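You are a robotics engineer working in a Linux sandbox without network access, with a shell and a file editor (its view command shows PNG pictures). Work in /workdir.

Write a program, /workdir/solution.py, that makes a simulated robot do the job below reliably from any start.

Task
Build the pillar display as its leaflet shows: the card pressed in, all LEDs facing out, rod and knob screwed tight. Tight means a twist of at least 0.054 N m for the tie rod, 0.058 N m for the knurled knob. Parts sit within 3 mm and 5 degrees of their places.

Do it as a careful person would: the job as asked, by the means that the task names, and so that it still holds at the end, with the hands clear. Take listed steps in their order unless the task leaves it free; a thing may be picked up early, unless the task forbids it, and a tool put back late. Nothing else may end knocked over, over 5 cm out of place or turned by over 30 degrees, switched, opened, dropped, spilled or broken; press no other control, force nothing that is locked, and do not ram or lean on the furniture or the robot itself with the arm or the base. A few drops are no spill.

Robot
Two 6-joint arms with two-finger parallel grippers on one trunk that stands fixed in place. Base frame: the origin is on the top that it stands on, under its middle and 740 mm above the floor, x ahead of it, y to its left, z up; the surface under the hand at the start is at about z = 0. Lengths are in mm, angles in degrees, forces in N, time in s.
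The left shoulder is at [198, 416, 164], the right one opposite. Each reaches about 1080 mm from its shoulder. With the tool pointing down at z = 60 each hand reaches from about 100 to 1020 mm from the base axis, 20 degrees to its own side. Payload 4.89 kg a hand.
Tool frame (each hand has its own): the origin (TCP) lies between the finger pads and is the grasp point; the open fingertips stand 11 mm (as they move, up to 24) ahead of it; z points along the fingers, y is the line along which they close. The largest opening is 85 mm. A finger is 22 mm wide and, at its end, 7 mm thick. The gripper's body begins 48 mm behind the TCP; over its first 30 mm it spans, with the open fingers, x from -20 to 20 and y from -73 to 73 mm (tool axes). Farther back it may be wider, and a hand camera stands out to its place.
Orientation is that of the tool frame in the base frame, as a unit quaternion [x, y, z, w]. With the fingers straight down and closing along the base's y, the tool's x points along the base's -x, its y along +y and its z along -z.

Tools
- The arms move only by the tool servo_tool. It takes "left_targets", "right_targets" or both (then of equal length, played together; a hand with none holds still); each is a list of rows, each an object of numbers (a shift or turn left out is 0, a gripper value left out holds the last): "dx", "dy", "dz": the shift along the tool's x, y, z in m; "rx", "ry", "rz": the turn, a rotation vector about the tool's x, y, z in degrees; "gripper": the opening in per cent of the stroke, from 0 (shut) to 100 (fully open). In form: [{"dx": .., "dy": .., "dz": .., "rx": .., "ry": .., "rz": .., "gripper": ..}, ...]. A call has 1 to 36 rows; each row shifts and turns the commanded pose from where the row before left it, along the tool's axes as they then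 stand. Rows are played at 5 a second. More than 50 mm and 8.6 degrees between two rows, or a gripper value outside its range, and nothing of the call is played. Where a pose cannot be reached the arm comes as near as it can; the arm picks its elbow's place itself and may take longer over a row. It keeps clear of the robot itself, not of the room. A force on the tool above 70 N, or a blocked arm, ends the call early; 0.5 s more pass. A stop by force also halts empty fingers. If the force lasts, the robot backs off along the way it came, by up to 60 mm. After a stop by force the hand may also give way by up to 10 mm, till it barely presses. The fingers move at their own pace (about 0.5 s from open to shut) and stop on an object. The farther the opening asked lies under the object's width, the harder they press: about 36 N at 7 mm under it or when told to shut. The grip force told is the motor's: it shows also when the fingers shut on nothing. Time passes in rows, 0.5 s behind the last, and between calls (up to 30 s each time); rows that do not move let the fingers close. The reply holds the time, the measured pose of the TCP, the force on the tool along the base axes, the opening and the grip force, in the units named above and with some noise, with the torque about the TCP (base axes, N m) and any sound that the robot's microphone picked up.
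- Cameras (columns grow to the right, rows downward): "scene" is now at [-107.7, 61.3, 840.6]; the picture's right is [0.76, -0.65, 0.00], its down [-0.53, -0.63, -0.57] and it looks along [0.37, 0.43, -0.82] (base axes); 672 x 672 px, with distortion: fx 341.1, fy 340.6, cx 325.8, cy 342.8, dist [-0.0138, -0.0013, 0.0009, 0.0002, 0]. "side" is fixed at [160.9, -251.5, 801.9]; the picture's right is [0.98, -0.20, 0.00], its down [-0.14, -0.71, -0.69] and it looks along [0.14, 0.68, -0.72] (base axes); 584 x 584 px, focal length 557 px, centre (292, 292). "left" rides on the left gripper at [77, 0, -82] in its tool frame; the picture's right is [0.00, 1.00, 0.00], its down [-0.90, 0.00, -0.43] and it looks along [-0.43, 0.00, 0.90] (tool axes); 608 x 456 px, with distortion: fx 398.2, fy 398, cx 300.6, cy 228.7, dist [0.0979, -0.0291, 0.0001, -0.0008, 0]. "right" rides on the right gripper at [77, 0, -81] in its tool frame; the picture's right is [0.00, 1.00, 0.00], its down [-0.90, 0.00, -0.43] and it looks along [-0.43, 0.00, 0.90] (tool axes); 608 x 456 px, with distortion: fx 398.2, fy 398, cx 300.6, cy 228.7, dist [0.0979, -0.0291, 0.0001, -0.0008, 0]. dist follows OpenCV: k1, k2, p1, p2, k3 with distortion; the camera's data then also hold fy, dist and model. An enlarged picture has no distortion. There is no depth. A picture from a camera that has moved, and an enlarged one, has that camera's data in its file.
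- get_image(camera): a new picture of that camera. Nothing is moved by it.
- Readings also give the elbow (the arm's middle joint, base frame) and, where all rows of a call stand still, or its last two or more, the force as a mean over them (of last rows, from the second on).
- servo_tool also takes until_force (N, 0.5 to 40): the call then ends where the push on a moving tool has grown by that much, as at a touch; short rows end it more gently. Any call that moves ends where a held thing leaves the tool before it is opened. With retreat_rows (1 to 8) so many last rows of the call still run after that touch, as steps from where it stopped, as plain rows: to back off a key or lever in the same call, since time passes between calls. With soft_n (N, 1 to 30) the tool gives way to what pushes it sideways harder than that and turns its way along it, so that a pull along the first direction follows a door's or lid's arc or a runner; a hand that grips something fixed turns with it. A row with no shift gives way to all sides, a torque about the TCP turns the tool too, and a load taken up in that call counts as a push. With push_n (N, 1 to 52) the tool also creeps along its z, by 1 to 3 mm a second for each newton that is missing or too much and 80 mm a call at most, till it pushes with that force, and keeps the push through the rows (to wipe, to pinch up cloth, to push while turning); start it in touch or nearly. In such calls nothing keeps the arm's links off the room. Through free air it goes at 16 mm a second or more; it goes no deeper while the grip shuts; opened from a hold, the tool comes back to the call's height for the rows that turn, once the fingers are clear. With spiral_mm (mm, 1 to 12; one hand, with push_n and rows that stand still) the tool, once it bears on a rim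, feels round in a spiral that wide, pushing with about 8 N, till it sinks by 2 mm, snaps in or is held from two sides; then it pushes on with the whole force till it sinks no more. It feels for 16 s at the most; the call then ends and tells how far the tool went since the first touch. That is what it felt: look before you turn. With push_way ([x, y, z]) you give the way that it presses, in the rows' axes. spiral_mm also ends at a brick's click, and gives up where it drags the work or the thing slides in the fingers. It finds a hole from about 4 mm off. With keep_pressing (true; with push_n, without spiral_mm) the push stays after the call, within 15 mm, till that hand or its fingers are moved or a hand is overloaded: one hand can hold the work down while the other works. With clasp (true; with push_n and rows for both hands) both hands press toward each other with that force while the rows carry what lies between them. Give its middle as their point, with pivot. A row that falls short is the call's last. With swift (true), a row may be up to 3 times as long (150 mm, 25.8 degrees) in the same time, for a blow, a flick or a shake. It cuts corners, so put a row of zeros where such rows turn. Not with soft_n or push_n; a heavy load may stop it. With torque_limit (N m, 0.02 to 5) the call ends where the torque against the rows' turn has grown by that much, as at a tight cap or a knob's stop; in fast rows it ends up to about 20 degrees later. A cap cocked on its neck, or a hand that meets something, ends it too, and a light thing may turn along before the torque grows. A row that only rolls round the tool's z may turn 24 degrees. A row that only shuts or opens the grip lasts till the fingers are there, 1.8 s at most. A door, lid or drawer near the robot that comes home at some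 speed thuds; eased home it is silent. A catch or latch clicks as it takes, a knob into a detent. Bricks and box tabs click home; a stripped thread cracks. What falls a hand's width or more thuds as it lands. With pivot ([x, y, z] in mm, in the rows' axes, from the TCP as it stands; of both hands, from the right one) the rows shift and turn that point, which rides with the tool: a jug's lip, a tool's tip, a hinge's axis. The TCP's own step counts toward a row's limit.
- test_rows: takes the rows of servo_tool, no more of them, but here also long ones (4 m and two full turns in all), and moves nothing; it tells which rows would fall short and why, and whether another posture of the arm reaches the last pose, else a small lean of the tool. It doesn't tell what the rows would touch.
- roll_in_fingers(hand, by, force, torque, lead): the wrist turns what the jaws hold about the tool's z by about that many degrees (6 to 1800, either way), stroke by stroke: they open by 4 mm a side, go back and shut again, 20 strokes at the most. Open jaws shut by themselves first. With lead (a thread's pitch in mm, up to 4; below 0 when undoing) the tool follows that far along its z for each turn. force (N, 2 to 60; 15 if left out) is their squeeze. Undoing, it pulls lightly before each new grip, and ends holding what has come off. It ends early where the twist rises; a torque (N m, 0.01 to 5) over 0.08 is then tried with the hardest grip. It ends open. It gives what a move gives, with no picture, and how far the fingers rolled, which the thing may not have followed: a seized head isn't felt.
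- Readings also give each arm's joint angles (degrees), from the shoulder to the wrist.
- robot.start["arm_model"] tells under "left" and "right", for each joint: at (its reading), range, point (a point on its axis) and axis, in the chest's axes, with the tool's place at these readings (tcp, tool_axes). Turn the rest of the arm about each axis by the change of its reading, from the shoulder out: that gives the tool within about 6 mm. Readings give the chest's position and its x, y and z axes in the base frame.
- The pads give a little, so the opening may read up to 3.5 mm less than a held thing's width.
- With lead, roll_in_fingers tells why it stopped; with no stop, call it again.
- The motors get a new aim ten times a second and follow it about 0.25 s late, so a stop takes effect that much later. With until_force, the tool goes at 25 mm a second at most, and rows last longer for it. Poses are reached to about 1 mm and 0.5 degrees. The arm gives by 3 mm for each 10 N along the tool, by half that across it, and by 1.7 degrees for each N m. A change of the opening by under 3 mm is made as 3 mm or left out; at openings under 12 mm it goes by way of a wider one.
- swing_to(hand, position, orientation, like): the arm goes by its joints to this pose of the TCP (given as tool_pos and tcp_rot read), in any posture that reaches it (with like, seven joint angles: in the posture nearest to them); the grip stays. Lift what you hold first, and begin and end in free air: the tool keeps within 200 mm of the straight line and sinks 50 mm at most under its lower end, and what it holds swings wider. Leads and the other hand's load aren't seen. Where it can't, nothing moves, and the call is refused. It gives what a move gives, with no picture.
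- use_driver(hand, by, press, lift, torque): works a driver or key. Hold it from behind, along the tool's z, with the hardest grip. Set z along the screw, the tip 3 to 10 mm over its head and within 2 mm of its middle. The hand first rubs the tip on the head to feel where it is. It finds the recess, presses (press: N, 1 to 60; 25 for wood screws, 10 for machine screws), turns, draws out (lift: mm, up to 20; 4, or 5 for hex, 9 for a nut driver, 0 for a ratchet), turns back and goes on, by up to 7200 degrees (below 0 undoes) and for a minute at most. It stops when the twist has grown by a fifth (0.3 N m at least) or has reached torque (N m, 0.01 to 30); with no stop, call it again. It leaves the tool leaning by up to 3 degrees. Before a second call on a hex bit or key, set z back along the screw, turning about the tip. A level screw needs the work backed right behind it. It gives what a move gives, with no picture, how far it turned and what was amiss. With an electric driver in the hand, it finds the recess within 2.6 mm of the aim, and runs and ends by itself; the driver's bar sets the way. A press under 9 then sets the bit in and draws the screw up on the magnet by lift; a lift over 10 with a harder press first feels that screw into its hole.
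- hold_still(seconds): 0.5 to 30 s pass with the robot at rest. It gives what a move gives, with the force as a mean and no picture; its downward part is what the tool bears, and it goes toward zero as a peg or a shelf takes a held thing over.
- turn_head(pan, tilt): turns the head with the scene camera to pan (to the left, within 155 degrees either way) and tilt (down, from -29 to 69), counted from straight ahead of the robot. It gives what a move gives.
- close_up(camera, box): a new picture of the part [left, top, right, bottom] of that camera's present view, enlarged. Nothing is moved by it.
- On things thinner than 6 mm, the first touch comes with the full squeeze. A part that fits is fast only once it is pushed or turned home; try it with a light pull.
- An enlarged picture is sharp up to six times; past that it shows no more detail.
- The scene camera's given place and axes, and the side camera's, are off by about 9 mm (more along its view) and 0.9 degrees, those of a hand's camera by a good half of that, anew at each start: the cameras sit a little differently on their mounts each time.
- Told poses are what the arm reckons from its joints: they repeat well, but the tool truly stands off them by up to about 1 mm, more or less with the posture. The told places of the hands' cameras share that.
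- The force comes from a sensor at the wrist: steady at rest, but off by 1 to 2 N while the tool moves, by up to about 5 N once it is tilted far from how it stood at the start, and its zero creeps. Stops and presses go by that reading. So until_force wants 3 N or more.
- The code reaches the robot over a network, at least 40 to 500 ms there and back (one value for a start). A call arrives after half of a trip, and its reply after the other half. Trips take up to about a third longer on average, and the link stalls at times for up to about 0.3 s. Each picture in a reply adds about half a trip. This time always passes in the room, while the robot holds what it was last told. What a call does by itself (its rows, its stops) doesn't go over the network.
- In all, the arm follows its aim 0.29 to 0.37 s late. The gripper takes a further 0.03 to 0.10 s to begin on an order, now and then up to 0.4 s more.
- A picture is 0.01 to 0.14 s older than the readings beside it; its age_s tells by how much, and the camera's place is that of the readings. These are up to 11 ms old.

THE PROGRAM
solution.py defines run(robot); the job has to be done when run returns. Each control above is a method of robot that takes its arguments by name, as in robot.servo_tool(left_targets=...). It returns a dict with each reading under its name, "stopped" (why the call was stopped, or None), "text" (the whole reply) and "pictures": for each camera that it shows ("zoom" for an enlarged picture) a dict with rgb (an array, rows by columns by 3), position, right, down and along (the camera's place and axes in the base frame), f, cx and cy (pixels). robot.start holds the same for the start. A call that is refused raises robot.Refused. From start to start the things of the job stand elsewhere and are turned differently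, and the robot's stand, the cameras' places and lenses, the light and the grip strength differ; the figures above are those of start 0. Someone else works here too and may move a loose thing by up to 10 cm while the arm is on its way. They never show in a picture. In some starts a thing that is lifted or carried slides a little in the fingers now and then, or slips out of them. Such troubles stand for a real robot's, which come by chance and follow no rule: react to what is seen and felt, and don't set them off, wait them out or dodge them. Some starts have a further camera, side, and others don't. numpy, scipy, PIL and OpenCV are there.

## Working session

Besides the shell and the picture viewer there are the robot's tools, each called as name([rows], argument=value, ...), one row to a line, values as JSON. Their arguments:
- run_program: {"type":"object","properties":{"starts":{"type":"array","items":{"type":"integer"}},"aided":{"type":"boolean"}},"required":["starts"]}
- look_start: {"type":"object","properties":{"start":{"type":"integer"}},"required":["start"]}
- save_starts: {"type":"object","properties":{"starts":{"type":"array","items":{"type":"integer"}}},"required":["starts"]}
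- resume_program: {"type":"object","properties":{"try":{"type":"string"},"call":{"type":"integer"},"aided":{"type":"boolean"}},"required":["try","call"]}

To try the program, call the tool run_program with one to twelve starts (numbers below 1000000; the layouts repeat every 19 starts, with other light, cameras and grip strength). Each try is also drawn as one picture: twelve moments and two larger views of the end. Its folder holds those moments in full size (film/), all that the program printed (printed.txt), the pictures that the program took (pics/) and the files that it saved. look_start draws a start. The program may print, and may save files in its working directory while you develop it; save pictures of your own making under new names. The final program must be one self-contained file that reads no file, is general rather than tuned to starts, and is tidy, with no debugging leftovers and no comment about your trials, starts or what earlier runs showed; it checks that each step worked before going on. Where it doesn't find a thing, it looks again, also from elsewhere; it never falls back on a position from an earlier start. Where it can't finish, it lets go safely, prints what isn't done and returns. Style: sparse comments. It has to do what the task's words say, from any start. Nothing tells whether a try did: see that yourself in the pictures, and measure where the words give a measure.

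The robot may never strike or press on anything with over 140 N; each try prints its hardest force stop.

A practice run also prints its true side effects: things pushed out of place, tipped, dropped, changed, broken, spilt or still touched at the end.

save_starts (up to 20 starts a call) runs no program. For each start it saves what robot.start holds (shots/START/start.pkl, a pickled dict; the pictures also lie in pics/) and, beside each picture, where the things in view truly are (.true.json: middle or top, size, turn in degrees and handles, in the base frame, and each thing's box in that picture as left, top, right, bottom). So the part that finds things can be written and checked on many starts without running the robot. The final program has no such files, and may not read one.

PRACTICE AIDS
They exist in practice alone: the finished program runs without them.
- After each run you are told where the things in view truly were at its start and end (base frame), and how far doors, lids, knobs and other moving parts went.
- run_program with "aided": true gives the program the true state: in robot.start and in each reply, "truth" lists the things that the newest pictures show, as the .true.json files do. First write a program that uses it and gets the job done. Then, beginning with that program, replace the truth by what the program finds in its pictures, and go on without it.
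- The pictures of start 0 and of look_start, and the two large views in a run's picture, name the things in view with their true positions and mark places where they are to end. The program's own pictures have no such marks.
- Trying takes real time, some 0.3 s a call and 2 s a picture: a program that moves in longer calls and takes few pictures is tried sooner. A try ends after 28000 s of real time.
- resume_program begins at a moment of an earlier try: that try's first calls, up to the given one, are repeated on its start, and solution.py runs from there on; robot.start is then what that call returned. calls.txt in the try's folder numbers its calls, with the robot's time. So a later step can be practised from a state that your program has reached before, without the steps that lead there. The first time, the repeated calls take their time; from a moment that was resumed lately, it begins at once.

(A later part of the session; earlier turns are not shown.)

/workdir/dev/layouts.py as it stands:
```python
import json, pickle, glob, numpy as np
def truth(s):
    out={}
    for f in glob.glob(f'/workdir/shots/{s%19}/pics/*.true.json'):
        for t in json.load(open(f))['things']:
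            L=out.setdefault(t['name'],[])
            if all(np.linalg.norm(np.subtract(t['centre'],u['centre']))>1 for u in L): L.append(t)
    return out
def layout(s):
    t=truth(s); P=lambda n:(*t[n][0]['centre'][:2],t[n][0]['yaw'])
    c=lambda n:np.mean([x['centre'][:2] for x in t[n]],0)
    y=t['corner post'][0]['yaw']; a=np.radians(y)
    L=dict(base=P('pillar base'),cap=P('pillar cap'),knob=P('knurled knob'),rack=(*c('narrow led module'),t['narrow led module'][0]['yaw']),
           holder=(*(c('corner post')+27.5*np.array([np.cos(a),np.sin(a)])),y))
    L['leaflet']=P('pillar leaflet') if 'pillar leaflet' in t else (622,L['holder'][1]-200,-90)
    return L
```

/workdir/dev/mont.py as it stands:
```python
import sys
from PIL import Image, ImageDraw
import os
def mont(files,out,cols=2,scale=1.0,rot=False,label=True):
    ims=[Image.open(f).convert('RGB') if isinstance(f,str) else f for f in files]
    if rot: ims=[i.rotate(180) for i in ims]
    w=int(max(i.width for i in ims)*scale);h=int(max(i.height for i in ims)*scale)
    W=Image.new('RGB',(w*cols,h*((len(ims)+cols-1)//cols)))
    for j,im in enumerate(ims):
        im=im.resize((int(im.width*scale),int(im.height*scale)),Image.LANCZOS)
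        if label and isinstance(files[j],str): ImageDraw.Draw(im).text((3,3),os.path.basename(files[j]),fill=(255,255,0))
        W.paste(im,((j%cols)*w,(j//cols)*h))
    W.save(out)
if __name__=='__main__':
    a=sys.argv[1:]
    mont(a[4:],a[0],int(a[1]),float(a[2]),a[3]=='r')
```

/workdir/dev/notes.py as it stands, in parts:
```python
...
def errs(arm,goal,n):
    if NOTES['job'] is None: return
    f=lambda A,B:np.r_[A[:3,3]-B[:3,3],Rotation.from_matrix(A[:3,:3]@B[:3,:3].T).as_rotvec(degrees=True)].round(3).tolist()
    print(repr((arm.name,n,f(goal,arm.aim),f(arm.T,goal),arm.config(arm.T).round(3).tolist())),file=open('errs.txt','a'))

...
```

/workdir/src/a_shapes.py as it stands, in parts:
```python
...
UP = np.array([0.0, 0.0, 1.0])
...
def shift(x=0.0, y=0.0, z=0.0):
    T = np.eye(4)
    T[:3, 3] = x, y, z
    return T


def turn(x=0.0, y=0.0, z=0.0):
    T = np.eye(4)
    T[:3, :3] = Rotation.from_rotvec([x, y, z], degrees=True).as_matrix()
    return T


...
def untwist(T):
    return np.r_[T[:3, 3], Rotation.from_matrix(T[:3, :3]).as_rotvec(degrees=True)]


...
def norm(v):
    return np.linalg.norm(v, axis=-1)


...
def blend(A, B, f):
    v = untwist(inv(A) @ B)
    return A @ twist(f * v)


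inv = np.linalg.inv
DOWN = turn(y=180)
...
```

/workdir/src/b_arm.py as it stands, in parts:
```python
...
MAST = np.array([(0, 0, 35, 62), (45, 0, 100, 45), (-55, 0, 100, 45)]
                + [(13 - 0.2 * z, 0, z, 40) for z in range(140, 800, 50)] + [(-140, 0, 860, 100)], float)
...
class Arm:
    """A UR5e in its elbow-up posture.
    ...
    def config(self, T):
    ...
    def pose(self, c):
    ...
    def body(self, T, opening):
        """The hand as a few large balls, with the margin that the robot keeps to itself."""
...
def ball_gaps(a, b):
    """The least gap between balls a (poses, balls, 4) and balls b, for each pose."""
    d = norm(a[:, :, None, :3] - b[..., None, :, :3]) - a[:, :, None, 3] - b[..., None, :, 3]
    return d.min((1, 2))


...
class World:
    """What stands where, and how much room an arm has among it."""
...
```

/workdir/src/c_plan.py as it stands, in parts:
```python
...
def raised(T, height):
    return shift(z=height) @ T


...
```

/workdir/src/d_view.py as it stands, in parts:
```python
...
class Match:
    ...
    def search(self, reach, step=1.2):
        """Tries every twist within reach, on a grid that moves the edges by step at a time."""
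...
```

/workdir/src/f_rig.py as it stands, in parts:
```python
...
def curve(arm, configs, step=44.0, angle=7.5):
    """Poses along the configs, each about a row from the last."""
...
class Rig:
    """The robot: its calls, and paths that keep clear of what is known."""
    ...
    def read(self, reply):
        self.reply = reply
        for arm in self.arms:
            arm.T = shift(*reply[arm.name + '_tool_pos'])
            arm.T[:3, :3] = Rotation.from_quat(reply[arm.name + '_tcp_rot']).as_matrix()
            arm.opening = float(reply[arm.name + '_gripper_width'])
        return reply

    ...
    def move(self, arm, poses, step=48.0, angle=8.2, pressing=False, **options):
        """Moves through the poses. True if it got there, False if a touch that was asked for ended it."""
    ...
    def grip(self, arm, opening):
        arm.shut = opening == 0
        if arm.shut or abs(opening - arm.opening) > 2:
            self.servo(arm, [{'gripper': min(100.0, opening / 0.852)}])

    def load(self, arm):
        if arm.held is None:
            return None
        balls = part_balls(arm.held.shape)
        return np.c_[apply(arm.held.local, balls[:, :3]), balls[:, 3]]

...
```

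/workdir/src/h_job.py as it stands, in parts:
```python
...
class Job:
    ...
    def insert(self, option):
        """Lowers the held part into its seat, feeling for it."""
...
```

```bash
cd /workdir && cat dev/lib.py dev/show.py dev/chk.py; cat dev/plan_test.py; python3 dev/show.py 032_start41 109 111
```

```text
import sys,glob,pickle,time; sys.path.insert(0,'/workdir/dev')
exec(compile(''.join(open(p).read() for p in sorted(glob.glob('/workdir/src/*.py'))),'src','exec'))
from PIL import Image
Spy=lambda r:r
note=trace=errs=truth=lambda *a,**k:None
from mont import mont
np.set_printoptions(precision=2,suppress=True,linewidth=170)
def view(d,eye=None):
    v=View.__new__(View); v.rgb=d['rgb'].astype(np.float32); v.f=d['f']; v.centre=d['centre']; v.told=d['told']; v.arm=None; v.screens=d.get('screens',[]); v.tag=d['tag']; v.d=d
    if d.get('tool') is not None:
        v.tool=d['tool']; v.arm=Arm('left',(60,420)); v.arm.eye=d.get('eye',np.eye(4)) if eye is None else eye
        if not v.screens: v.screens=[(v.tool,finger_boxes(85)+[[-2],[2]])]
    return v
def lines(v,E,img=None,col=(255,255,0),s=1,gain=1.3):
    im=cv2.resize(np.clip(v.rgb*gain,0,255).astype(np.uint8),None,fx=s,fy=s,interpolation=cv2.INTER_CUBIC) if img is None else img
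    for a,b in np.clip((v.project(np.array(E,float).reshape(-1,3)).reshape(-1,2,2)+0.5)*s-0.5,-5000,5000):
        cv2.line(im,tuple((a*16).astype(int)),tuple((b*16).astype(int)),col,1,cv2.LINE_AA,4)
    return im
def old(name,h='left'):
    p=pickle.load(open(f'/workdir/runs/{name}.pkl','rb')); st=p.get('state')
    a=Arm(h,(60,420)); a.eye=twist(np.load('/workdir/dev/he4.npy')) if h=='left' else np.eye(4)
    a.T=shift(*st[h+'_tool_pos']); a.T[:3,:3]=Rotation.from_quat(st[h+'_tcp_rot']).as_matrix(); a.opening=st[h+'_gripper_width']
    return View(p,a)
def draw(m,img=None,s=1,gain=1.5,T=None):
    v=m.view; im=cv2.resize(np.clip(v.rgb*gain,0,255).astype(np.uint8),None,fx=s,fy=s,interpolation=cv2.INTER_CUBIC) if img is None else img
    for p,f in zip((m.pixels(m.x)+0.5)*s-0.5,m.fits):
        cv2.circle(im,tuple((p*16).astype(int)),16,(255,255,0) if f else (255,0,255),-1,cv2.LINE_AA,4)
    return im
def shot(run,n):
    d=pickle.load(open(glob.glob(f'/workdir/runs/{run}*/dbg/{n:03d}_*.pkl')[0],'rb'))
    a=None
    if d['eye'] is not None: a=Arm('left',(60,420)); a.eye=d['eye']; a.T=d['told']@inv(MOUNT)
    v=View(d['rgb'],d['f'],d['centre'],d['told'],a,d['screens'],d['balls'])
    th=[Thing(k,T) for k,T,p in d['things']]
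    for t,(k,T,p) in zip(th,d['things']):
        if p is not None: t.attach(a if p=='arm' else th[p],T)
    return v,th,[th[i] for i in d['chosen']],d
import sys,glob; sys.path.insert(0,'/workdir/dev')
from mont import mont
run=sys.argv[1]; fs=[glob.glob(f'/workdir/runs/{run}*/dbg/{int(n):03d}_*.jpg')[0] for n in sys.argv[2:]]
mont(fs,'/tmp/a.png',min(len(fs),3 if len(fs)>4 else 2),1.0 if len(fs)<=4 else 0.85)
import sys,glob,re
for d in sorted(glob.glob(f'/workdir/runs/{sys.argv[1]}*')):
    print('==',d.split('/')[-1])
    L=open(d+'/log.txt').read().splitlines()
    for l in L:
        w=l.split(); k=w[1]; nums=lambda s:[float(x) for x in re.findall(r'-?\d+\.?\d*',s)]
        B=re.findall(r'\[([^\]]*)\]',l); s=re.search(r' s=([\d.]+)',l); s=float(s.group(1)) if s else 1
        T=re.search(r'TRUE \[([^\]]*)\] tilt (\d+)',l); bad=T and (max(map(abs,nums(T.group(1))))>2.0 or int(T.group(2))>3)
        show= k in('trouble','dropped','room','lost','found','slide') and not (k=='room' and '[0. 0.] [0. 0.]' in l) or k=='roll' and re.search(r'for (\d+)',l) and 0 \
          or k=='survey' and min(nums(l)[-5:])<0.86 or k=='eye' and float(w[-1])>0.3 or k=='look' and s<0.6 or k in('seated','pin') and (s<0.45 or bad) \
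          or k=='hand' and (bad or abs(nums(B[0])[2])>1.5) or k=='over' and '(0, 0)' not in l or k=='card' and w[2] in ('25','38') or k=='leaflet' and 'None' in l \
          or k=='choose' and 'right' in l or k=='pull' and float(w[-1])<3
        if show: print(re.sub(r' +',' ',l)[:150].replace('the twist at the wrist rose to the torque asked for','twist'))
    print('rolls',[int(float(re.search(r'([\d.]+) \[',l).group(1))) for l in L if ' roll ' in l],'locates',sum(' locate ' in l for l in L),'end',L[-1][:40])
import sys,time,pickle; sys.path.insert(0,'/workdir/dev')
from layouts import *
exec(''.join(open(f'/workdir/src/{n}.py').read() for n in ('a_shapes','b_arm','c_plan')))
np.set_printoptions(precision=0,suppress=True)
def setup(s):
    L=layout(s); st=pickle.load(open(f'/workdir/shots/{s}/start.pkl','rb'))
    arms=[Arm('left',(60,420)),Arm('right',(60,-420))]
    for a in arms:
        a.T=shift(*st[a.name+'_tool_pos']); a.T[:3,:3]=Rotation.from_quat(st[a.name+'_tcp_rot']).as_matrix()
    w=World(arms); th={k:Thing(k,flat(*L[k])) for k in ('base','holder','rack','cap','knob')}
    w.things=list(th.values())+stock(th['holder'],th['rack'])
    lx,ly,lyaw=L['leaflet']; w.fence(flat(lx,ly,lyaw+90)@shift(-97),(lx+120,L['holder'][1]+320,-1200))
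    return w,th
if __name__=='__main__':
  for s in map(int,sys.argv[1:]):
    w,th=setup(s); p=Planner(w); t0=time.time(); out=[]; base=th['base']
    r,b=p.make_room(base,th['rack'],ORDER); t1=time.time()
    th['rack'].local=shift(*r)@th['rack'].local; base.local=shift(*b)@base.local
    for kind in ORDER:
        o=p.next_move(kind,base)
        if o is None:
            out.append(kind[0].upper()+'---'); continue
        o.part.attach(base,o.target); o.arm.calibrated=True; o.arm.T=o.target@o.grasp.G
        out.append(f"{kind[0]}{o.arm.name[0].upper()}{o.cost:.0f}/{math.degrees(math.acos(-o.grasp.G[2,2])):.0f}")
    print(s,f'{t1-t0:.0f}s {time.time()-t1:.0f}s',r,b,' '.join(out),flush=True)
```

View /tmp/a.png

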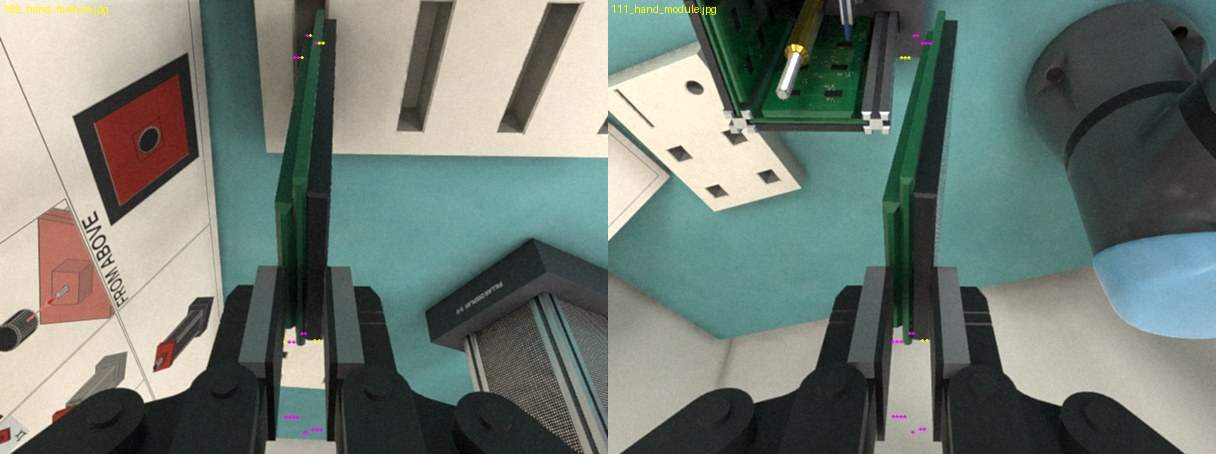

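View /workdir/runs/032_start41/film/11_1046s.png

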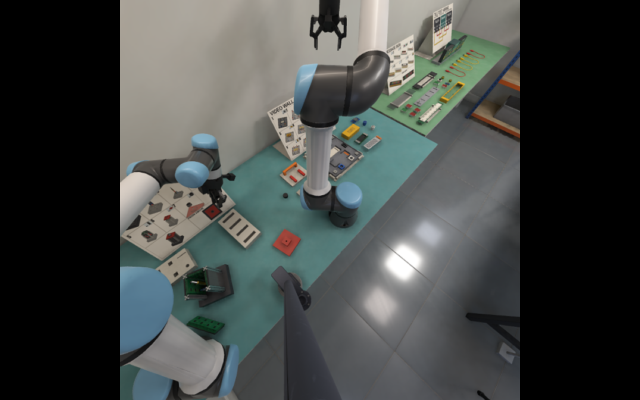

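```bash
cd /workdir && cat > /tmp/t.py <<'E'
import sys; sys.path.insert(0,'/workdir/dev')
from lib import *
L=[eval(l) for l in open('/workdir/runs/032_start41/errs.txt')]
arms=[Arm('left',(60,420)),Arm('right',(60,-420))]; a=arms[0]; w=World(arms)
seen=0
for l in L:
    T=a.pose(np.array(l[4]))
    if l[0]=='left' and abs(T[0,3]-224)<2 and abs(T[1,3]-248.5)<2 and T[2,3]<110:
        print(T[:3,3],np.degrees(l[4])[[0,3,4,5]],l[4][1:3])
        for dz in (0,-12):
            TT=raised(T,dz)[None]
            room,links=a.links(TT); whole=np.concatenate([links,a.body(TT,7)],1)[0]
            cols=np.concatenate([x.column for x in arms])
            def arg(A,B):
                d=norm(A[:,None,:3]-B[None,:,:3])-A[:,None,3]-B[None,:,3]; k=np.unravel_index(d.argmin(),d.shape); return round(d.min(),1),k
            print(room,arg(whole[22:],whole[:10]),arg(whole[13:],cols),arg(whole[3:],MAST))
        print(whole)
        break
E
python3 /tmp/t.py; grep -n "room\|choose" runs/032_start41/log.txt | cut -c1-80; grep -h "short by" runs/0[23]*/trace.txt | cut -c1-220 | sort | uniq | head -20
```

```text
[223.98 248.46 105.43] [  7.91   8.25 -13.98  59.64] [172.524, 337.832]
[40.05] (np.float64(5.4), (np.int64(13), np.int64(2))) (np.float64(56.1), (np.int64(5), np.int64(3))) (np.float64(155.5), (np.int64(9), np.int64(10)))
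[28.92] (np.float64(6.0), (np.int64(13), np.int64(2))) (np.float64(46.3), (np.int64(5), np.int64(3))) (np.float64(152.9), (np.int64(9), np.int64(10)))
[[  69.63  350.67  164.     64.  ]
 [  75.82  306.09  164.     64.  ]
 [  82.01  261.52  164.     64.  ]
 [  49.56  279.23  194.4    60.  ]
 [  10.34  273.78  234.93   60.  ]
 [ -28.89  268.33  275.46   60.  ]
 [ -68.12  262.88  315.99   60.  ]
 [-107.34  257.43  356.52   60.  ]
 [-146.57  251.99  397.05   60.  ]
 [-185.8   246.54  437.58   60.  ]
 [-233.24  372.21  467.97   72.  ]
 [-223.2   299.9   467.97   72.  ]
 [-213.57  230.57  467.97   72.  ]
 [-178.18  379.85  448.81   54.  ]
 [-123.12  387.5   429.64   54.  ]
 [ -68.06  395.15  410.47   54.  ]
 [ -13.    402.79  391.3    54.  ]
 [  42.06  410.44  372.13   54.  ]
 [  97.12  418.09  352.96   54.  ]
 [ 130.8   444.98  340.18   54.  ]
 [ 141.11  370.69  340.18   54.  ]
 [ 150.74  301.35  340.18   54.  ]
 [ 126.79  293.99  343.77   54.  ]
 [ 200.31  304.2   333.01   54.  ]
 [ 251.41  316.18  345.04   54.  ]
 [ 244.61  299.38  282.62   50.  ]
 [ 232.36  269.14  170.26   44.  ]
 [ 236.54  279.48  208.67   54.  ]
 [ 204.94  199.07  208.77   38.  ]
 [ 250.08  314.16  179.12   40.  ]
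 [ 232.92  242.55   85.72   27.  ]
 [ 246.92  247.83  120.26   30.  ]
 [ 277.82  245.87  152.82   34.  ]
 [ 213.37  250.24   85.78   27.  ]
 [ 206.9   263.57  120.38   30.  ]
 [ 183.12  283.1   153.12   34.  ]]
26:157 room [0. 0.] [0. 0.]
27:157 choose card left 7.3 [ 0. 17. 36.]
53:244 choose card left 7.4 [ 0. 17. 36.]
63:281 choose card left 7.4 [ 0. 17. 36.]
82:359 choose card left 7.3 [ 0. 17. 36.]
102:432 choose rod left 0.6 [ 0.  0. 26.]
118:650 choose post left 0.0 [-38. -38.  14.]
128:689 choose post left 0.1 [ 38. -38.  14.]
138:727 choose post left 0.8 [-38.  38.  14.]
148:766 choose post left 1.5 [38. 38. 14.]
158:805 choose module left 5.6 [  0. -38.  34.]
169:852 choose module left 6.7 [-38.   0.  34.]
180:900 choose module left 9.1 [38. -0. 34.]
191:949 choose module left 7.1 [ 0. 38. 34.]
202:991 choose module left 7.1 [ 0. 38. 34.]
207:1002 choose module left 7.1 [ 0. 38. 34.]
212:1013 choose module left 7.1 [ 0. 38. 34.]
217:1024 choose module left 7.1 [ 0. 38. 34.]
222:1035 choose module left 7.1 [ 0. 38. 34.]
194.3 l 22 {} [405.5 485.1 153.2] 20.0 [-0.5, -0.2, 0.7]   ['row 3 (row 3: joint 6 at its end (1 is at the shoulder); short by 1.0 mm and 4.0 degrees)']
209.2 l 9 {'until_force': 6.0} [224.3 249.4 109.8] 7.2 [-0.3, 0.2, -0.1]   ["row 7 (row 7: the arm would meet the robot's body; short by 4.0 mm and 0.0 degrees)"]
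242.8 l 22 {} [382.8 124.6 152.8] 20.0 [-0.3, 0.0, 0.4]   ['row 3 (row 3: joint 6 at its end (1 is at the shoulder); short by 1.0 mm and 7.0 degrees)']
312.5 l 22 {} [293.2 456.3 152.6] 20.0 [0.0, -0.3, 0.0]   ['row 5 (row 5: joint 6 at its end (1 is at the shoulder); short by 1.0 mm and 7.0 degrees)']
319.6 l 7 {'until_force': 6} [224.2 248.9 102.4] 6.7 [0.5, 0.3, 0.6]   ["row 2 (row 2: the arm would meet the robot's body; short by 3.0 mm and 0.0 degrees)"]
328.7 l 9 {'until_force': 6.0} [224.  249.2 107.4] 7.2 [0.7, 0.8, -0.5]   ["row 7 (row 7: the arm would meet the robot's body; short by 4.0 mm and 0.0 degrees)"]
338.0 l 9 {'until_force': 6.0} [223.8 248.9 107.6] 7.2 [0.1, -0.1, 0.6]   ["row 7 (row 7: the arm would meet the robot's body; short by 3.0 mm and 0.0 degrees)"]
397.7 l 8 {'until_force': 6} [223.2 248.8 104.8] 7.2 [0.6, 0.2, 0.2]   ["row 2 (row 2: the arm would meet the robot's body; short by 3.0 mm and 0.0 degrees)"]
410.2 l 5 {'until_force': 6} [224.4 248.7  95.6] 6.7 [2.0, 0.8, -2.0]   ["row 2 (row 2: the arm would meet the robot's body; short by 3.0 mm and 0.0 degrees)"]
89.3 l 13 {} [399.1  71.6 370. ] 85.2 [0.1, 0.4, -0.2]   ['row 4 (row 4: the arm would meet the other arm; short by 11.0 mm and 1.0 degrees)']
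```

```bash
cd /workdir && ls -lt dev | head -70; grep -l test_rows dev/* runs/*/solution.py | head
```

```text
total 92
-rw-r--r-- 1 agent agent  744 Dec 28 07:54 slips.py
-rw-r--r-- 1 agent agent 1333 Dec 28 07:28 chk.py
-rw-r--r-- 1 agent agent 2338 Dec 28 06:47 lib.py
-rw-r--r-- 1 agent agent 2952 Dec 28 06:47 notes.py
-rw-r--r-- 1 agent agent  480 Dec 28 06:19 ed.py
-rw-r--r-- 1 agent agent  263 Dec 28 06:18 show.py
-rw-r--r-- 1 agent agent  414 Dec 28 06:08 build.py
-rw-r--r-- 1 agent agent  531 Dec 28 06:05 why.py
-rw-r--r-- 1 agent agent 1454 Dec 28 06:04 plan_test.py
-rw-r--r-- 1 agent agent 1299 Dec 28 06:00 det_test.py
-rw-r--r-- 1 agent agent 1080 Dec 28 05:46 tail_survey.py
-rw-r--r-- 1 agent agent  855 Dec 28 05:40 layouts.py
-rw-r--r-- 1 agent agent 2993 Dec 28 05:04 base1.py
-rw-r--r-- 1 agent agent  280 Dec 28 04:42 t.py
-rw-r--r-- 1 agent agent  176 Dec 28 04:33 he4.npy
-rw-r--r-- 1 agent agent 2693 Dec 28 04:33 m4.py
-rw-r--r-- 1 agent agent 1556 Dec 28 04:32 m3.py
-rw-r--r-- 1 agent agent 4108 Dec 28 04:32 meas.py
-rw-r--r-- 1 agent agent 1587 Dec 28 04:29 m2.py
-rw-r--r-- 1 agent agent 1034 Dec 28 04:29 m1.py
-rw-r--r-- 1 agent agent  774 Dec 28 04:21 mont.py
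-rw-r--r-- 1 agent agent 1351 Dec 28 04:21 base0.py
runs/004_start4/solution.py
runs/005_start4/solution.py
```

```bash
cd /workdir && grep -n -B8 -A12 test_rows runs/005_start4/solution.py | tail -60; head -c 1500 runs/005_start4/printed.txt; cat dev/build.py
```

```text
52-    res=[]
53-    d.go('left',[410,420-134,300],down(0))
54-    p0,R0=d.pose('left')
55-    for z in (10,60,110,160,210,260,330):
56-        for yaw in (-170,-135,-90,-45,0,45,90,135,170):
57-            R=down(yaw)
58-            v=R0.inv().apply(np.array([410,286,z])-p0)/1000
59-            w=R.inv().apply([-345,0,0])/1000
60:            r=robot.test_rows(left_targets=[dict(dx=v[0],dy=v[1],dz=v[2],rz=-yaw),dict(dx=w[0],dy=w[1],dz=w[2])])
61-            m=re.search(r'row (\d): (.*?); short by ([\d.]+) mm and ([\d.]+)',r['text'])
62-            res.append((z,yaw,m.groups() if m else r['text']))
63-    pickle.dump(res,open('res.pkl','wb'))
64-    # gripper seen from the other hand
65-    d.go('left',[380,60,300],down(0))
66-    d.last=robot.servo_tool(left_targets=[dict(gripper=15),{},{}])
67-    R=Rot.from_euler('z',90,degrees=True)*down(0,-55)
68-    d.go('right',[380,-200,360],R)
69-    shots=[]
70-    for yaw in (0,90):
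71-        d.go('left',[380,60,300],down(yaw))
72-        snap('right',f'grip{yaw}'); shots[-1]+=(dict(d.last),)
import sys,glob
s=''.join(open(p).read() for p in sorted(glob.glob('/workdir/src/*.py')))
if sys.argv[1:]==['final']: s=''.join(l for l in s.splitlines(True) if not l.rstrip().endswith('# DBG'))
else:
    s+='\n\n'+open('/workdir/dev/notes.py').read()
    for t in sys.argv[1:]: s+='\n\n'+open(t).read()
open('/workdir/solution.py','w').write(s)
compile(s,'solution.py','exec'); print(len(s.splitlines()),'lines')
```

```bash
cd /workdir && cat > dev/probe.py <<'E'
import re
def run(robot):
    rig=Rig(robot); arm=rig.arms[0]; rng=np.random.default_rng(1); res=[]
    rig.move(arm,curve(arm,[arm.config(arm.T),arm.config(shift(450,500,420)@DOWN)]))
    other=rig.arms[1]
    rig.move(other,curve(other,[other.config(other.T),other.config(shift(450,-500,420)@DOWN)]))
    def row(A,B):
        v=untwist(inv(A)@B)*(1e-3,1e-3,1e-3,1,1,1); return dict(zip(('dx','dy','dz','rx','ry','rz'),v.tolist()))
    for opening in (8,30,85):
        rig.grip(arm,opening)
        for k in range(350):
            z=rng.uniform(15,340); tilt=rng.choice([0,16,25,35,45])*rng.choice([-1,1]); yaw=rng.uniform(-155,155); b=rng.uniform(-15,15)
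            R=turn(z=yaw)@DOWN@turn(y=tilt); d=turn(z=b)[:3,0]
            P=[shift(*(arm.foot+r*d+z*UP+134*np.array([0,-1,0])))@R for r in [560]+list(range(420,80,-10))]
            rows=[row(a,b) for a,b in zip([arm.T]+P,P)]
            try: t=robot.test_rows(left_targets=rows)['text']
            except robot.Refused as e: t='refused '+str(e)
            res.append((opening,np.array(P),t[:900]))
    pickle.dump(res,open('res.pkl','wb')); print(res[0][2]); print(res[1][2])
E
python3 dev/build.py dev/probe.py
```

```text
1798 lines
```

run_program(starts=[4])

```text
start 4: the program ran to its end; ended at 270 s after 1055 calls; force stops 0; side effects: none; picture: runs/033_start4/film.png
truly, at the start (base frame, mm): pillar base middle [349.0, 54.0, 21.0], turned -154.0 degrees; corner post middle [224.0, 328.0, 75.0], turned -91.0 degrees; corner post middle [223.0, 273.0, 75.0], turned -91.0 degrees; corner post middle [288.0, 327.0, 75.0], turned -91.0 degrees; corner post middle [287.0, 272.0, 75.0], turned -91.0 degrees; narrow led module middle [237.0, -103.0, 64.0], turned -92.0 degrees; narrow led module middle [291.0, -105.0, 64.0], turned -92.0 degrees; narrow led module middle [345.0, -107.0, 64.0], turned -92.0 degrees; narrow led module middle [399.0, -108.0, 64.0], turned -92.0 degrees; pillar cap middle [135.0, -257.0, 13.0], turned 144.0 degrees; player card middle [286.0, 217.0, 34.0], turned -91.0 degrees; tie rod middle [219.0, 220.0, 83.0], turned -91.0 degrees; knurled knob middle [178.0, -4.0, 9.0], turned -139.0 degrees; pillar leaflet middle [570.0, 154.0, 133.0], turned -88.0 degrees; module holder middle [318.0, -106.0, 14.0], turned -92.0 degrees; post holder middle [255.0, 273.0, 14.0], turned -91.0 degrees
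truly, at the end (base frame, mm): pillar base middle [349.0, 54.0, 21.0], turned -154.0 degrees; corner post middle [224.0, 328.0, 75.0], turned -91.0 degrees; corner post middle [223.0, 273.0, 75.0], turned -91.0 degrees; corner post middle [288.0, 327.0, 75.0], turned -91.0 degrees; corner post middle [287.0, 272.0, 75.0], turned -91.0 degrees; narrow led module middle [237.0, -103.0, 64.0], turned -92.0 degrees; narrow led module middle [291.0, -105.0, 64.0], turned -92.0 degrees; narrow led module middle [345.0, -107.0, 64.0], turned -92.0 degrees; narrow led module middle [399.0, -108.0, 64.0], turned -92.0 degrees; pillar cap middle [135.0, -257.0, 13.0], turned 144.0 degrees; player card middle [286.0, 217.0, 34.0], turned -91.0 degrees; tie rod middle [219.0, 220.0, 83.0], turned -91.0 degrees; knurled knob middle [178.0, -4.0, 9.0], turned -139.0 degrees; carrying handle middle [421.0, -470.0, 26.0], turned -90.0 degrees; side lock middle [359.0, -502.0, 16.0], turned -90.0 degrees; side lock middle [359.0, -438.0, 16.0], turned -90.0 degrees
every row is in reach
every row is in reach
```

```bash
cd /workdir && cat > /tmp/t.py <<'E'
import sys,re,collections; sys.path.insert(0,'/workdir/dev')
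from lib import *
res=pickle.load(open('/workdir/runs/033_start4/res.pkl','rb'))
c=collections.Counter()
for o,P,t in res:
    m=re.search(r'row (\d+): (.*?); short by ([\d.]+) mm and ([\d.]+)',t)
    c[m.group(2) if m else t[:60]]+=1
print(c)
print([t for o,P,t in res if 'body' in t][0])
E
python3 /tmp/t.py
```

```text
Counter({"the arm would meet the robot's body": 585, 'every row is in reach': 446, "the arm can't take that pose from this posture": 16, 'joint 6 at its end (1 is at the shoulder)': 3})
left hand would fall short: row 34, 35 (row 34: the arm would meet the robot's body; short by 11.0 mm and 0.0 degrees; no clear posture reaches the last pose from here; it does with the tool turned by [12.0, 8.0, 0.0] degrees about the base axes)
```

```bash
cd /workdir && cat > dev/self.py <<'E'
import sys,re,collections; sys.path.insert(0,'/workdir/dev')
from lib import *
res=pickle.load(open('/workdir/runs/033_start4/res.pkl','rb'))
arms=[Arm('left',(60,420)),Arm('right',(60,-420))]; a=arms[0]; w=World(arms)
D=[]
for o,P,t in res:
    m=re.search(r'row (\d+): (.*?); short by ([\d.]+) mm and ([\d.]+)',t)
    if m and 'body' not in m.group(2): continue
    k=int(m.group(1))-1 if m else None
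    if k is not None and k<2: continue
    D.append((o,P,k,float(m.group(3)) if m else 0))
def parts(T,o):
    room,links=a.links(T); whole=np.concatenate([links,a.body(T,o)],1); cols=a.column
    def arg(A,B):
        d=norm(A[:,None,:3]-B[None,:,:3])-A[:,None,3]-B[None,:,3]; k=np.unravel_index(d.argmin(),d.shape); return round(float(d.min()),1),int(k[0]),int(k[1])
    return round(float(room[0]),1),arg(whole[0,22:],whole[0,:10]),arg(whole[0,13:],cols)
if __name__=='__main__':
    bad=[];cons=[]
    for o,P,k,s in D:
        r=w.room(a,P,o,) if 0 else None
        room,links=a.links(P); whole=np.concatenate([links,a.body(P,o)],1)
        r=np.minimum.reduce([room,ball_gaps(whole[:,22:],links[:,:10])+2,ball_gaps(whole[:,13:],a.column)])
        mine=np.argmax(r<0) if (r<0).any() else len(P)
        if k is not None:
            d=(k-mine)*10; cons.append(d)
            if d<0: bad.append((d,o,P[k],s,r[k]))
        elif mine<len(P): cons.append((len(P)-mine)*10)
    print(sorted(collections.Counter(cons).items()))
    for d,o,T,s,r in sorted(bad,key=lambda b:-b[4])[:30]:
        c=a.config(T); print(d,o,s,round(r,1),T[2,3].round(),np.degrees(c[3:]).round(),c[1:3].round(),parts(T[None],o))
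E
python3 dev/self.py
```

```text
[(np.int64(-60), 5), (np.int64(-50), 5), (np.int64(-40), 10), (np.int64(-30), 9), (np.int64(-20), 34), (np.int64(-10), 94), (np.int64(0), 168), (np.int64(10), 165), (np.int64(20), 88), (np.int64(30), 12), (np.int64(40), 6), (np.int64(50), 3), (np.int64(60), 2), (np.int64(70), 2), (np.int64(80), 1), (np.int64(90), 1), (np.int64(100), 1), (np.int64(110), 2), (np.int64(120), 1), (np.int64(130), 3), (np.int64(160), 1), (np.int64(170), 1), (np.int64(180), 1), (np.int64(300), 1), (np.int64(340), 1), (np.int64(350), 2)]
-60 30 8.0 87.9 287.0 [ -5. -35.  99.] [138. 485.] (87.9, (118.0, 13, 2), (154.6, 4, 3))
-50 30 11.0 82.6 282.0 [ -2. -25.  94.] [133. 501.] (82.6, (89.3, 11, 2), (157.4, 16, 3))
-50 8 5.0 81.9 293.0 [ 10. -34.  72.] [132. 491.] (81.9, (94.4, 11, 2), (163.1, 16, 3))
-50 30 10.0 76.8 282.0 [   4.  -25. -100.] [137. 502.] (87.0, (74.8, 8, 2), (130.9, 15, 3))
-50 8 4.0 73.2 246.0 [  4. -35. -97.] [136. 444.] (86.3, (71.2, 10, 2), (117.6, 15, 3))
-60 30 6.0 67.1 291.0 [-12. -44. -72.] [143. 462.] (67.1, (103.2, 6, 2), (126.7, 5, 3))
-40 30 13.0 67.0 256.0 [ -8. -34. -76.] [117. 455.] (67.0, (70.7, 6, 2), (112.9, 15, 3))
-40 30 9.0 65.8 321.0 [  19.  -30. -125.] [116. 520.] (65.8, (84.8, 8, 2), (141.3, 15, 3))
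-40 8 10.0 65.2 326.0 [   9.  -23. -111.] [115. 545.] (65.2, (92.4, 8, 2), (150.0, 15, 3))
-60 8 7.0 65.1 259.0 [   9.  -44. -102.] [140. 430.] (65.1, (68.4, 6, 2), (131.0, 5, 3))
-60 30 11.0 63.9 267.0 [ -6. -45. -82.] [142. 438.] (63.9, (83.9, 6, 2), (115.0, 5, 3))
-50 8 10.0 62.6 217.0 [ -8. -24. -71.] [128. 436.] (78.4, (60.6, 6, 1), (88.5, 15, 3))
-40 8 5.0 61.9 305.0 [  22.  -40. -122.] [112. 476.] (61.9, (75.6, 6, 2), (131.3, 15, 3))
-40 8 11.0 61.9 326.0 [   5.  -25. -101.] [112. 545.] (61.9, (99.7, 8, 2), (147.0, 15, 3))
-40 8 6.0 56.8 259.0 [  6. -24.  77.] [122. 478.] (72.3, (54.8, 11, 2), (135.1, 16, 3))
-40 85 11.0 53.9 322.0 [  15.  -20. -129.] [111. 541.] (61.1, (51.9, 8, 4), (135.8, 17, 3))
-30 30 10.0 49.9 322.0 [ 22. -28.  50.] [100. 520.] (49.9, (76.0, 11, 4), (160.7, 16, 3))
-30 30 6.0 47.6 237.0 [ -4. -25. -81.] [ 98. 456.] (47.6, (48.3, 8, 2), (80.3, 15, 3))
-40 8 10.0 45.7 184.0 [ -8. -24. -72.] [130. 404.] (66.8, (43.7, 6, 1), (79.8, 5, 3))
-30 30 10.0 44.6 284.0 [-17. -31. -59.] [ 95. 482.] (44.6, (80.1, 6, 2), (115.9, 15, 3))
-30 30 10.0 41.7 213.0 [  14.  -43. -110.] [142. 384.] (68.5, (39.7, 10, 2), (97.8, 5, 3))
-30 8 10.0 41.0 239.0 [ -3. -45. -86.] [110. 410.] (59.6, (39.0, 6, 2), (91.8, 5, 3))
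-20 85 11.0 38.4 309.0 [  22.  -28. -130.] [ 88. 508.] (38.4, (46.3, 8, 4), (121.6, 15, 3))
-20 8 4.0 37.8 284.0 [-13. -44. 108.] [ 88. 455.] (37.8, (91.3, 7, 2), (117.3, 5, 3))
-30 30 11.0 36.5 295.0 [  14.   -8. -149.] [102. 528.] (51.7, (34.5, 8, 3), (91.6, 17, 3))
-60 8 7.0 36.0 208.0 [-13. -44. 108.] [138. 380.] (36.0, (49.7, 0, 4), (51.9, 5, 3))
-20 30 5.0 34.2 337.0 [ 31. -16.  25.] [ 84. 536.] (34.2, (32.2, 11, 5), (143.7, 22, 3))
-20 30 6.0 33.1 220.0 [ -4. -25. -80.] [ 84. 439.] (34.1, (31.1, 9, 2), (64.7, 15, 3))
-30 8 10.0 32.4 249.0 [   5.  -15. -108.] [117. 482.] (67.1, (30.4, 8, 2), (102.8, 15, 3))
-40 8 6.0 31.3 288.0 [  22.  -12. -153.] [124. 507.] (45.5, (29.3, 8, 3), (102.8, 19, 3))
```

```bash
cd /workdir && python3 - <<'E'
s=open('dev/self.py').read()
s=s.replace("ball_gaps(whole[:,13:],a.column)])","ball_gaps(whole[:,13:],a.column),ball_gaps(whole[:,3:],MAST)])").replace("arg(whole[0,13:],cols)","arg(whole[0,13:],cols),arg(whole[0,3:],MAST)")
open('dev/self.py','w').write(s)
E
python3 dev/self.py | sed 's/np.int64//g'
```

```text
[((-20), 18), ((-10), 80), ((0), 162), ((10), 189), ((20), 106), ((30), 23), ((40), 13), ((50), 7), ((60), 4), ((70), 3), ((80), 1), ((90), 1), ((100), 1), ((110), 2), ((120), 1), ((130), 3), ((160), 1), ((170), 1), ((180), 1), ((300), 1), ((340), 1), ((350), 2)]
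-20 8 4.0 15.2 191.0 [25. -1.  3.] [208. 410.] (144.0, (13.2, 11, 1), (67.9, 22, 3), (153.6, 9, 10))
-20 30 4.0 14.3 200.0 [25. -3.  6.] [206. 419.] (142.8, (12.3, 11, 1), (69.1, 22, 3), (186.0, 1, 5))
-10 30 4.0 14.0 248.0 [-0. -0. -5.] [ 71. 490.] (21.3, (12.0, 8, 2), (52.4, 20, 3), (165.1, 2, 5))
-10 30 4.0 14.0 187.0 [ 15.   5. 161.] [173. 420.] (20.5, (12.0, 11, 1), (54.6, 17, 2), (190.8, 0, 4))
-20 8 5.0 13.9 176.0 [16.  1. -4.] [171. 408.] (119.1, (11.9, 11, 1), (57.6, 22, 3), (185.1, 1, 5))
-20 30 4.0 13.1 232.0 [  0.   0. 145.] [ 95. 474.] (44.6, (11.1, 11, 2), (71.6, 17, 3), (179.2, 2, 5))
-20 30 4.0 13.0 210.0 [ 15.   6. -21.] [166. 443.] (115.7, (11.0, 8, 1), (51.9, 20, 3), (180.1, 2, 6))
-20 8 4.0 12.8 176.0 [35. -5.  7.] [244. 374.] (150.3, (10.8, 11, 2), (73.9, 22, 3), (99.3, 9, 11))
-20 30 6.0 12.4 201.0 [  15.   -5. -163.] [168. 434.] (14.3, (10.4, 8, 1), (61.1, 19, 3), (150.3, 9, 10))
-20 8 4.0 11.0 184.0 [-0.  0. 44.] [106. 426.] (56.3, (9.0, 11, 1), (34.9, 22, 3), (144.5, 4, 6))
-10 30 9.0 10.8 111.0 [45.  4. -4.] [256. 282.] (102.2, (8.8, 8, 2), (35.0, 20, 1), (156.3, 9, 11))
-20 8 4.0 10.8 228.0 [  0.   0. 110.] [ 90. 470.] (40.3, (8.8, 11, 2), (72.1, 20, 3), (174.5, 2, 5))
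-20 8 8.0 10.3 218.0 [25. -4. 10.] [192. 437.] (134.4, (8.3, 11, 2), (69.6, 22, 3), (62.0, 9, 10))
-10 30 5.0 10.0 129.0 [  23.  -10. -157.] [196. 349.] (32.3, (8.0, 9, 2), (58.9, 19, 2), (78.0, 9, 10))
-20 30 10.0 9.9 163.0 [25.  4. -8.] [204. 382.] (121.8, (7.9, 8, 2), (48.0, 20, 2), (173.4, 9, 10))
-20 8 5.0 9.5 70.0 [ 11.  12. 132.] [170. 302.] (10.1, (7.5, 13, 1), (29.3, 6, 3), (181.9, 25, 1))
-20 8 7.0 9.4 244.0 [-0.  0. 64.] [ 75. 486.] (25.1, (7.4, 11, 1), (61.5, 20, 3), (143.3, 3, 5))
-20 30 5.0 9.1 220.0 [-0.  0. 48.] [102. 462.] (51.9, (7.1, 11, 1), (48.9, 22, 3), (135.7, 4, 6))
-20 30 9.0 9.1 258.0 [16. -4. 12.] [117. 490.] (67.3, (7.1, 11, 1), (57.4, 20, 3), (108.7, 9, 9))
-10 8 5.0 9.0 223.0 [15. -7. 24.] [151. 455.] (100.5, (7.0, 11, 2), (66.6, 22, 3), (98.2, 9, 9))
-10 30 5.0 8.8 179.0 [-0.  0.  9.] [101. 421.] (51.0, (6.8, 11, 1), (35.2, 22, 3), (187.9, 0, 4))
-20 8 10.0 8.5 252.0 [ -0.  -0. -70.] [ 62. 494.] (11.8, (6.5, 8, 2), (65.9, 17, 3), (137.7, 4, 6))
-10 30 6.0 8.4 218.0 [45. -5.  5.] [260. 389.] (182.4, (6.4, 11, 1), (69.9, 20, 3), (91.4, 9, 11))
-10 30 6.0 8.1 199.0 [-0. -0. -7.] [ 96. 441.] (45.8, (6.1, 8, 2), (50.1, 22, 3), (144.2, 4, 6))
-10 30 8.0 8.1 193.0 [  15.   -6. -157.] [165. 425.] (32.2, (6.1, 8, 2), (58.3, 19, 3), (129.0, 9, 10))
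-10 30 6.0 7.7 192.0 [  0.   0. 133.] [110. 434.] (60.2, (5.7, 11, 2), (61.0, 16, 3), (182.9, 1, 4))
-10 8 11.0 7.7 165.0 [ 16.   3. -10.] [165. 398.] (107.9, (5.7, 8, 1), (49.3, 15, 3), (187.9, 0, 4))
-10 8 4.0 7.7 198.0 [-0.  0. 87.] [102. 440.] (52.4, (5.7, 11, 1), (59.3, 22, 3), (176.7, 2, 5))
-10 8 5.0 7.7 259.0 [ -0.  -0. -23.] [ 58. 501.] (7.7, (12.2, 8, 2), (60.3, 20, 3), (129.6, 4, 6))
-10 8 4.0 7.6 81.0 [  32.  -15. -158.] [212. 279.] (30.4, (5.6, 10, 1), (67.0, 5, 3), (83.3, 9, 11))
```

```bash
cd /workdir && cat > /tmp/t.py <<'E'
import sys; sys.path.insert(0,'/workdir/dev')
from self import *
B=[(o,blend(P[k],P[k-1],min(s,14)/10)) for o,P,k,s in D if k is not None]
O=np.array([b[0] for b in B],float); T=np.array([b[1] for b in B])
room,links=a.links(T)
cur=np.array([min(ball_gaps(np.concatenate([links[i:i+1,22:],a.body(T[i:i+1],O[i])],1),links[i:i+1,:10])[0]+2,ball_gaps(np.concatenate([links[i:i+1,13:],a.body(T[i:i+1],O[i])],1),a.column)[0],ball_gaps(np.concatenate([links[i:i+1,3:],a.body(T[i:i+1],O[i])],1),MAST)[0]) for i in range(len(T))])
for o in (8,30,85): print(o,(O==o).sum(),np.percentile(cur[O==o],[1,10,50,90,99,100]))
mast=ball_gaps(links[:,3:],MAST)
print('mast',np.sort(mast)[:60].round())
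ok=mast>5
def gaps(v,full=False):
    hand=[(0,0,-80,v[0]),(0,0,-120,v[1]),(83,0,-96,v[2]),(-44,0,-102,v[3])]
    H=np.tile(np.array(hand,float),(len(T),1,1)); F=[]
    for s in (-1,1):
        for y0,k,z,r in v[4:16].reshape(3,4):
            F.append(np.c_[0*O,s*(y0+k*O),z+0*O,r+0*O])
    H=np.concatenate([H,np.stack(F,1)],1)
    H=np.concatenate([np.einsum('nij,nkj->nki',T[:,:3,:3],H[...,:3])+T[:,None,:3,3],H[...,3:]],-1)
    W=links[:,13:].copy(); W[:,:,3]+=v[16]
    U=links[:,:10].copy(); U[:,:3,3]+=v[17]
    C=a.column.copy(); C[:,3]+=v[18]
    g=np.stack([ball_gaps(np.concatenate([W[:,9:],H],1),U)+2,ball_gaps(np.concatenate([W,H],1),C)])
    return g.min(0)[ok]
v0=np.array([44,54,38,40, 7,.5,8,27, 18,.5,-28,30, 50,.125,-62,34, 0,0,0],float)
sig=np.array([10]*4+[10,.3,10,10]*3+[10,10,10])
for w_ in (1,4):
    r=least_squares(lambda v:np.r_[(lambda g:np.where(g>0,w_*g,g))(gaps(v)),(v-v0)/sig*3],v0,loss='soft_l1',f_scale=3)
    print(r.x); g=gaps(r.x); print(np.percentile(g,[1,10,50,90,99,100]))
E
python3 /tmp/t.py
```

```text
8 201 [-36.09 -13.49   3.    12.59  18.1   19.2 ]
30 201 [-33.75 -12.73   6.56  14.21  18.77  24.6 ]
85 183 [-34.31  -8.86   4.55  12.21  14.43  15.59]
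mast [-37. -37. -37. -37. -36. -36. -35. -35. -34. -34. -34. -34. -33. -32. -31. -31. -31. -30. -29. -28. -27. -26. -25. -24. -24. -22. -22. -22. -21. -21. -20. -19. -18.
 -17. -17. -17. -16. -15. -15. -15. -14. -14. -14. -14. -14. -13. -13. -13. -13. -13. -12. -12. -11. -11. -10. -10. -10. -10.  -9.  -9.]Traceback (most recent call last):
  File "/tmp/t.py", line 27, in <module>
    r=least_squares(lambda v:np.r_[(lambda g:np.where(g>0,w_*g,g))(gaps(v)),(v-v0)/sig*3],v0,loss='soft_l1',f_scale=3)
    return func(*args, **kwargs)
    vector_fun = VectorFunction(
        fun_wrapped,
    ...<6 lines>...
        workers=workers
    )
    self._update_fun()
    ~~~~~~~~~~~~~~~~^^
    self.f = self.fun_wrapped(xp_copy(self.x))
             ~~~~~~~~~~~~~~~~^^^^^^^^^^^^^^^^^
    return np.atleast_1d(self.fun(x))
                         ~~~~~~~~^^^
    return self.f(x, *self.args, **self.kwargs)
           ~~~~~~^^^^^^^^^^^^^^^^^^^^^^^^^^^^^^
  File "/tmp/t.py", line 27, in <lambda>
    r=least_squares(lambda v:np.r_[(lambda g:np.where(g>0,w_*g,g))(gaps(v)),(v-v0)/sig*3],v0,loss='soft_l1',f_scale=3)
                                                                   ~~~~^^^
  File "/tmp/t.py", line 21, in gaps
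    C=a.column.copy(); C[:,3]+=v[18]
                       ^^^^^^^^^^^^^
numpy._core._exceptions._UFuncOutputCastingError: Cannot cast ufunc 'add' output from dtype('float64') to dtype('int64') with casting rule 'same_kind'
```

```bash
cd /workdir && sed -i 's/C=a.column.copy()/C=a.column.astype(float)/' /tmp/t.py && python3 /tmp/t.py
```

```text
8 201 [-36.09 -13.49   3.    12.59  18.1   19.2 ]
30 201 [-33.75 -12.73   6.56  14.21  18.77  24.6 ]
85 183 [-34.31  -8.86   4.55  12.21  14.43  15.59]
mast [-37. -37. -37. -37. -36. -36. -35. -35. -34. -34. -34. -34. -33. -32. -31. -31. -31. -30. -29. -28. -27. -26. -25. -24. -24. -22. -22. -22. -21. -21. -20. -19. -18.
 -17. -17. -17. -16. -15. -15. -15. -14. -14. -14. -14. -14. -13. -13. -13. -13. -13. -12. -12. -11. -11. -10. -10. -10. -10.  -9.  -9.]
[ 44.    54.    27.25  37.51   1.85   0.32   1.3   36.32  24.04   0.37 -38.7   33.01  37.11   0.09 -66.98  39.86   4.49   9.06  11.35]
[-19.54  -7.54   0.1    5.35  36.46  92.41]
[ 44.    54.    32.2   42.63  -3.93  -0.32   6.97  39.04  28.4    0.42 -33.42  32.36  42.61   0.13 -69.23  42.71   7.69   7.3    9.9 ]
[-23.24 -13.07  -2.95   0.78  32.3   89.05]
```

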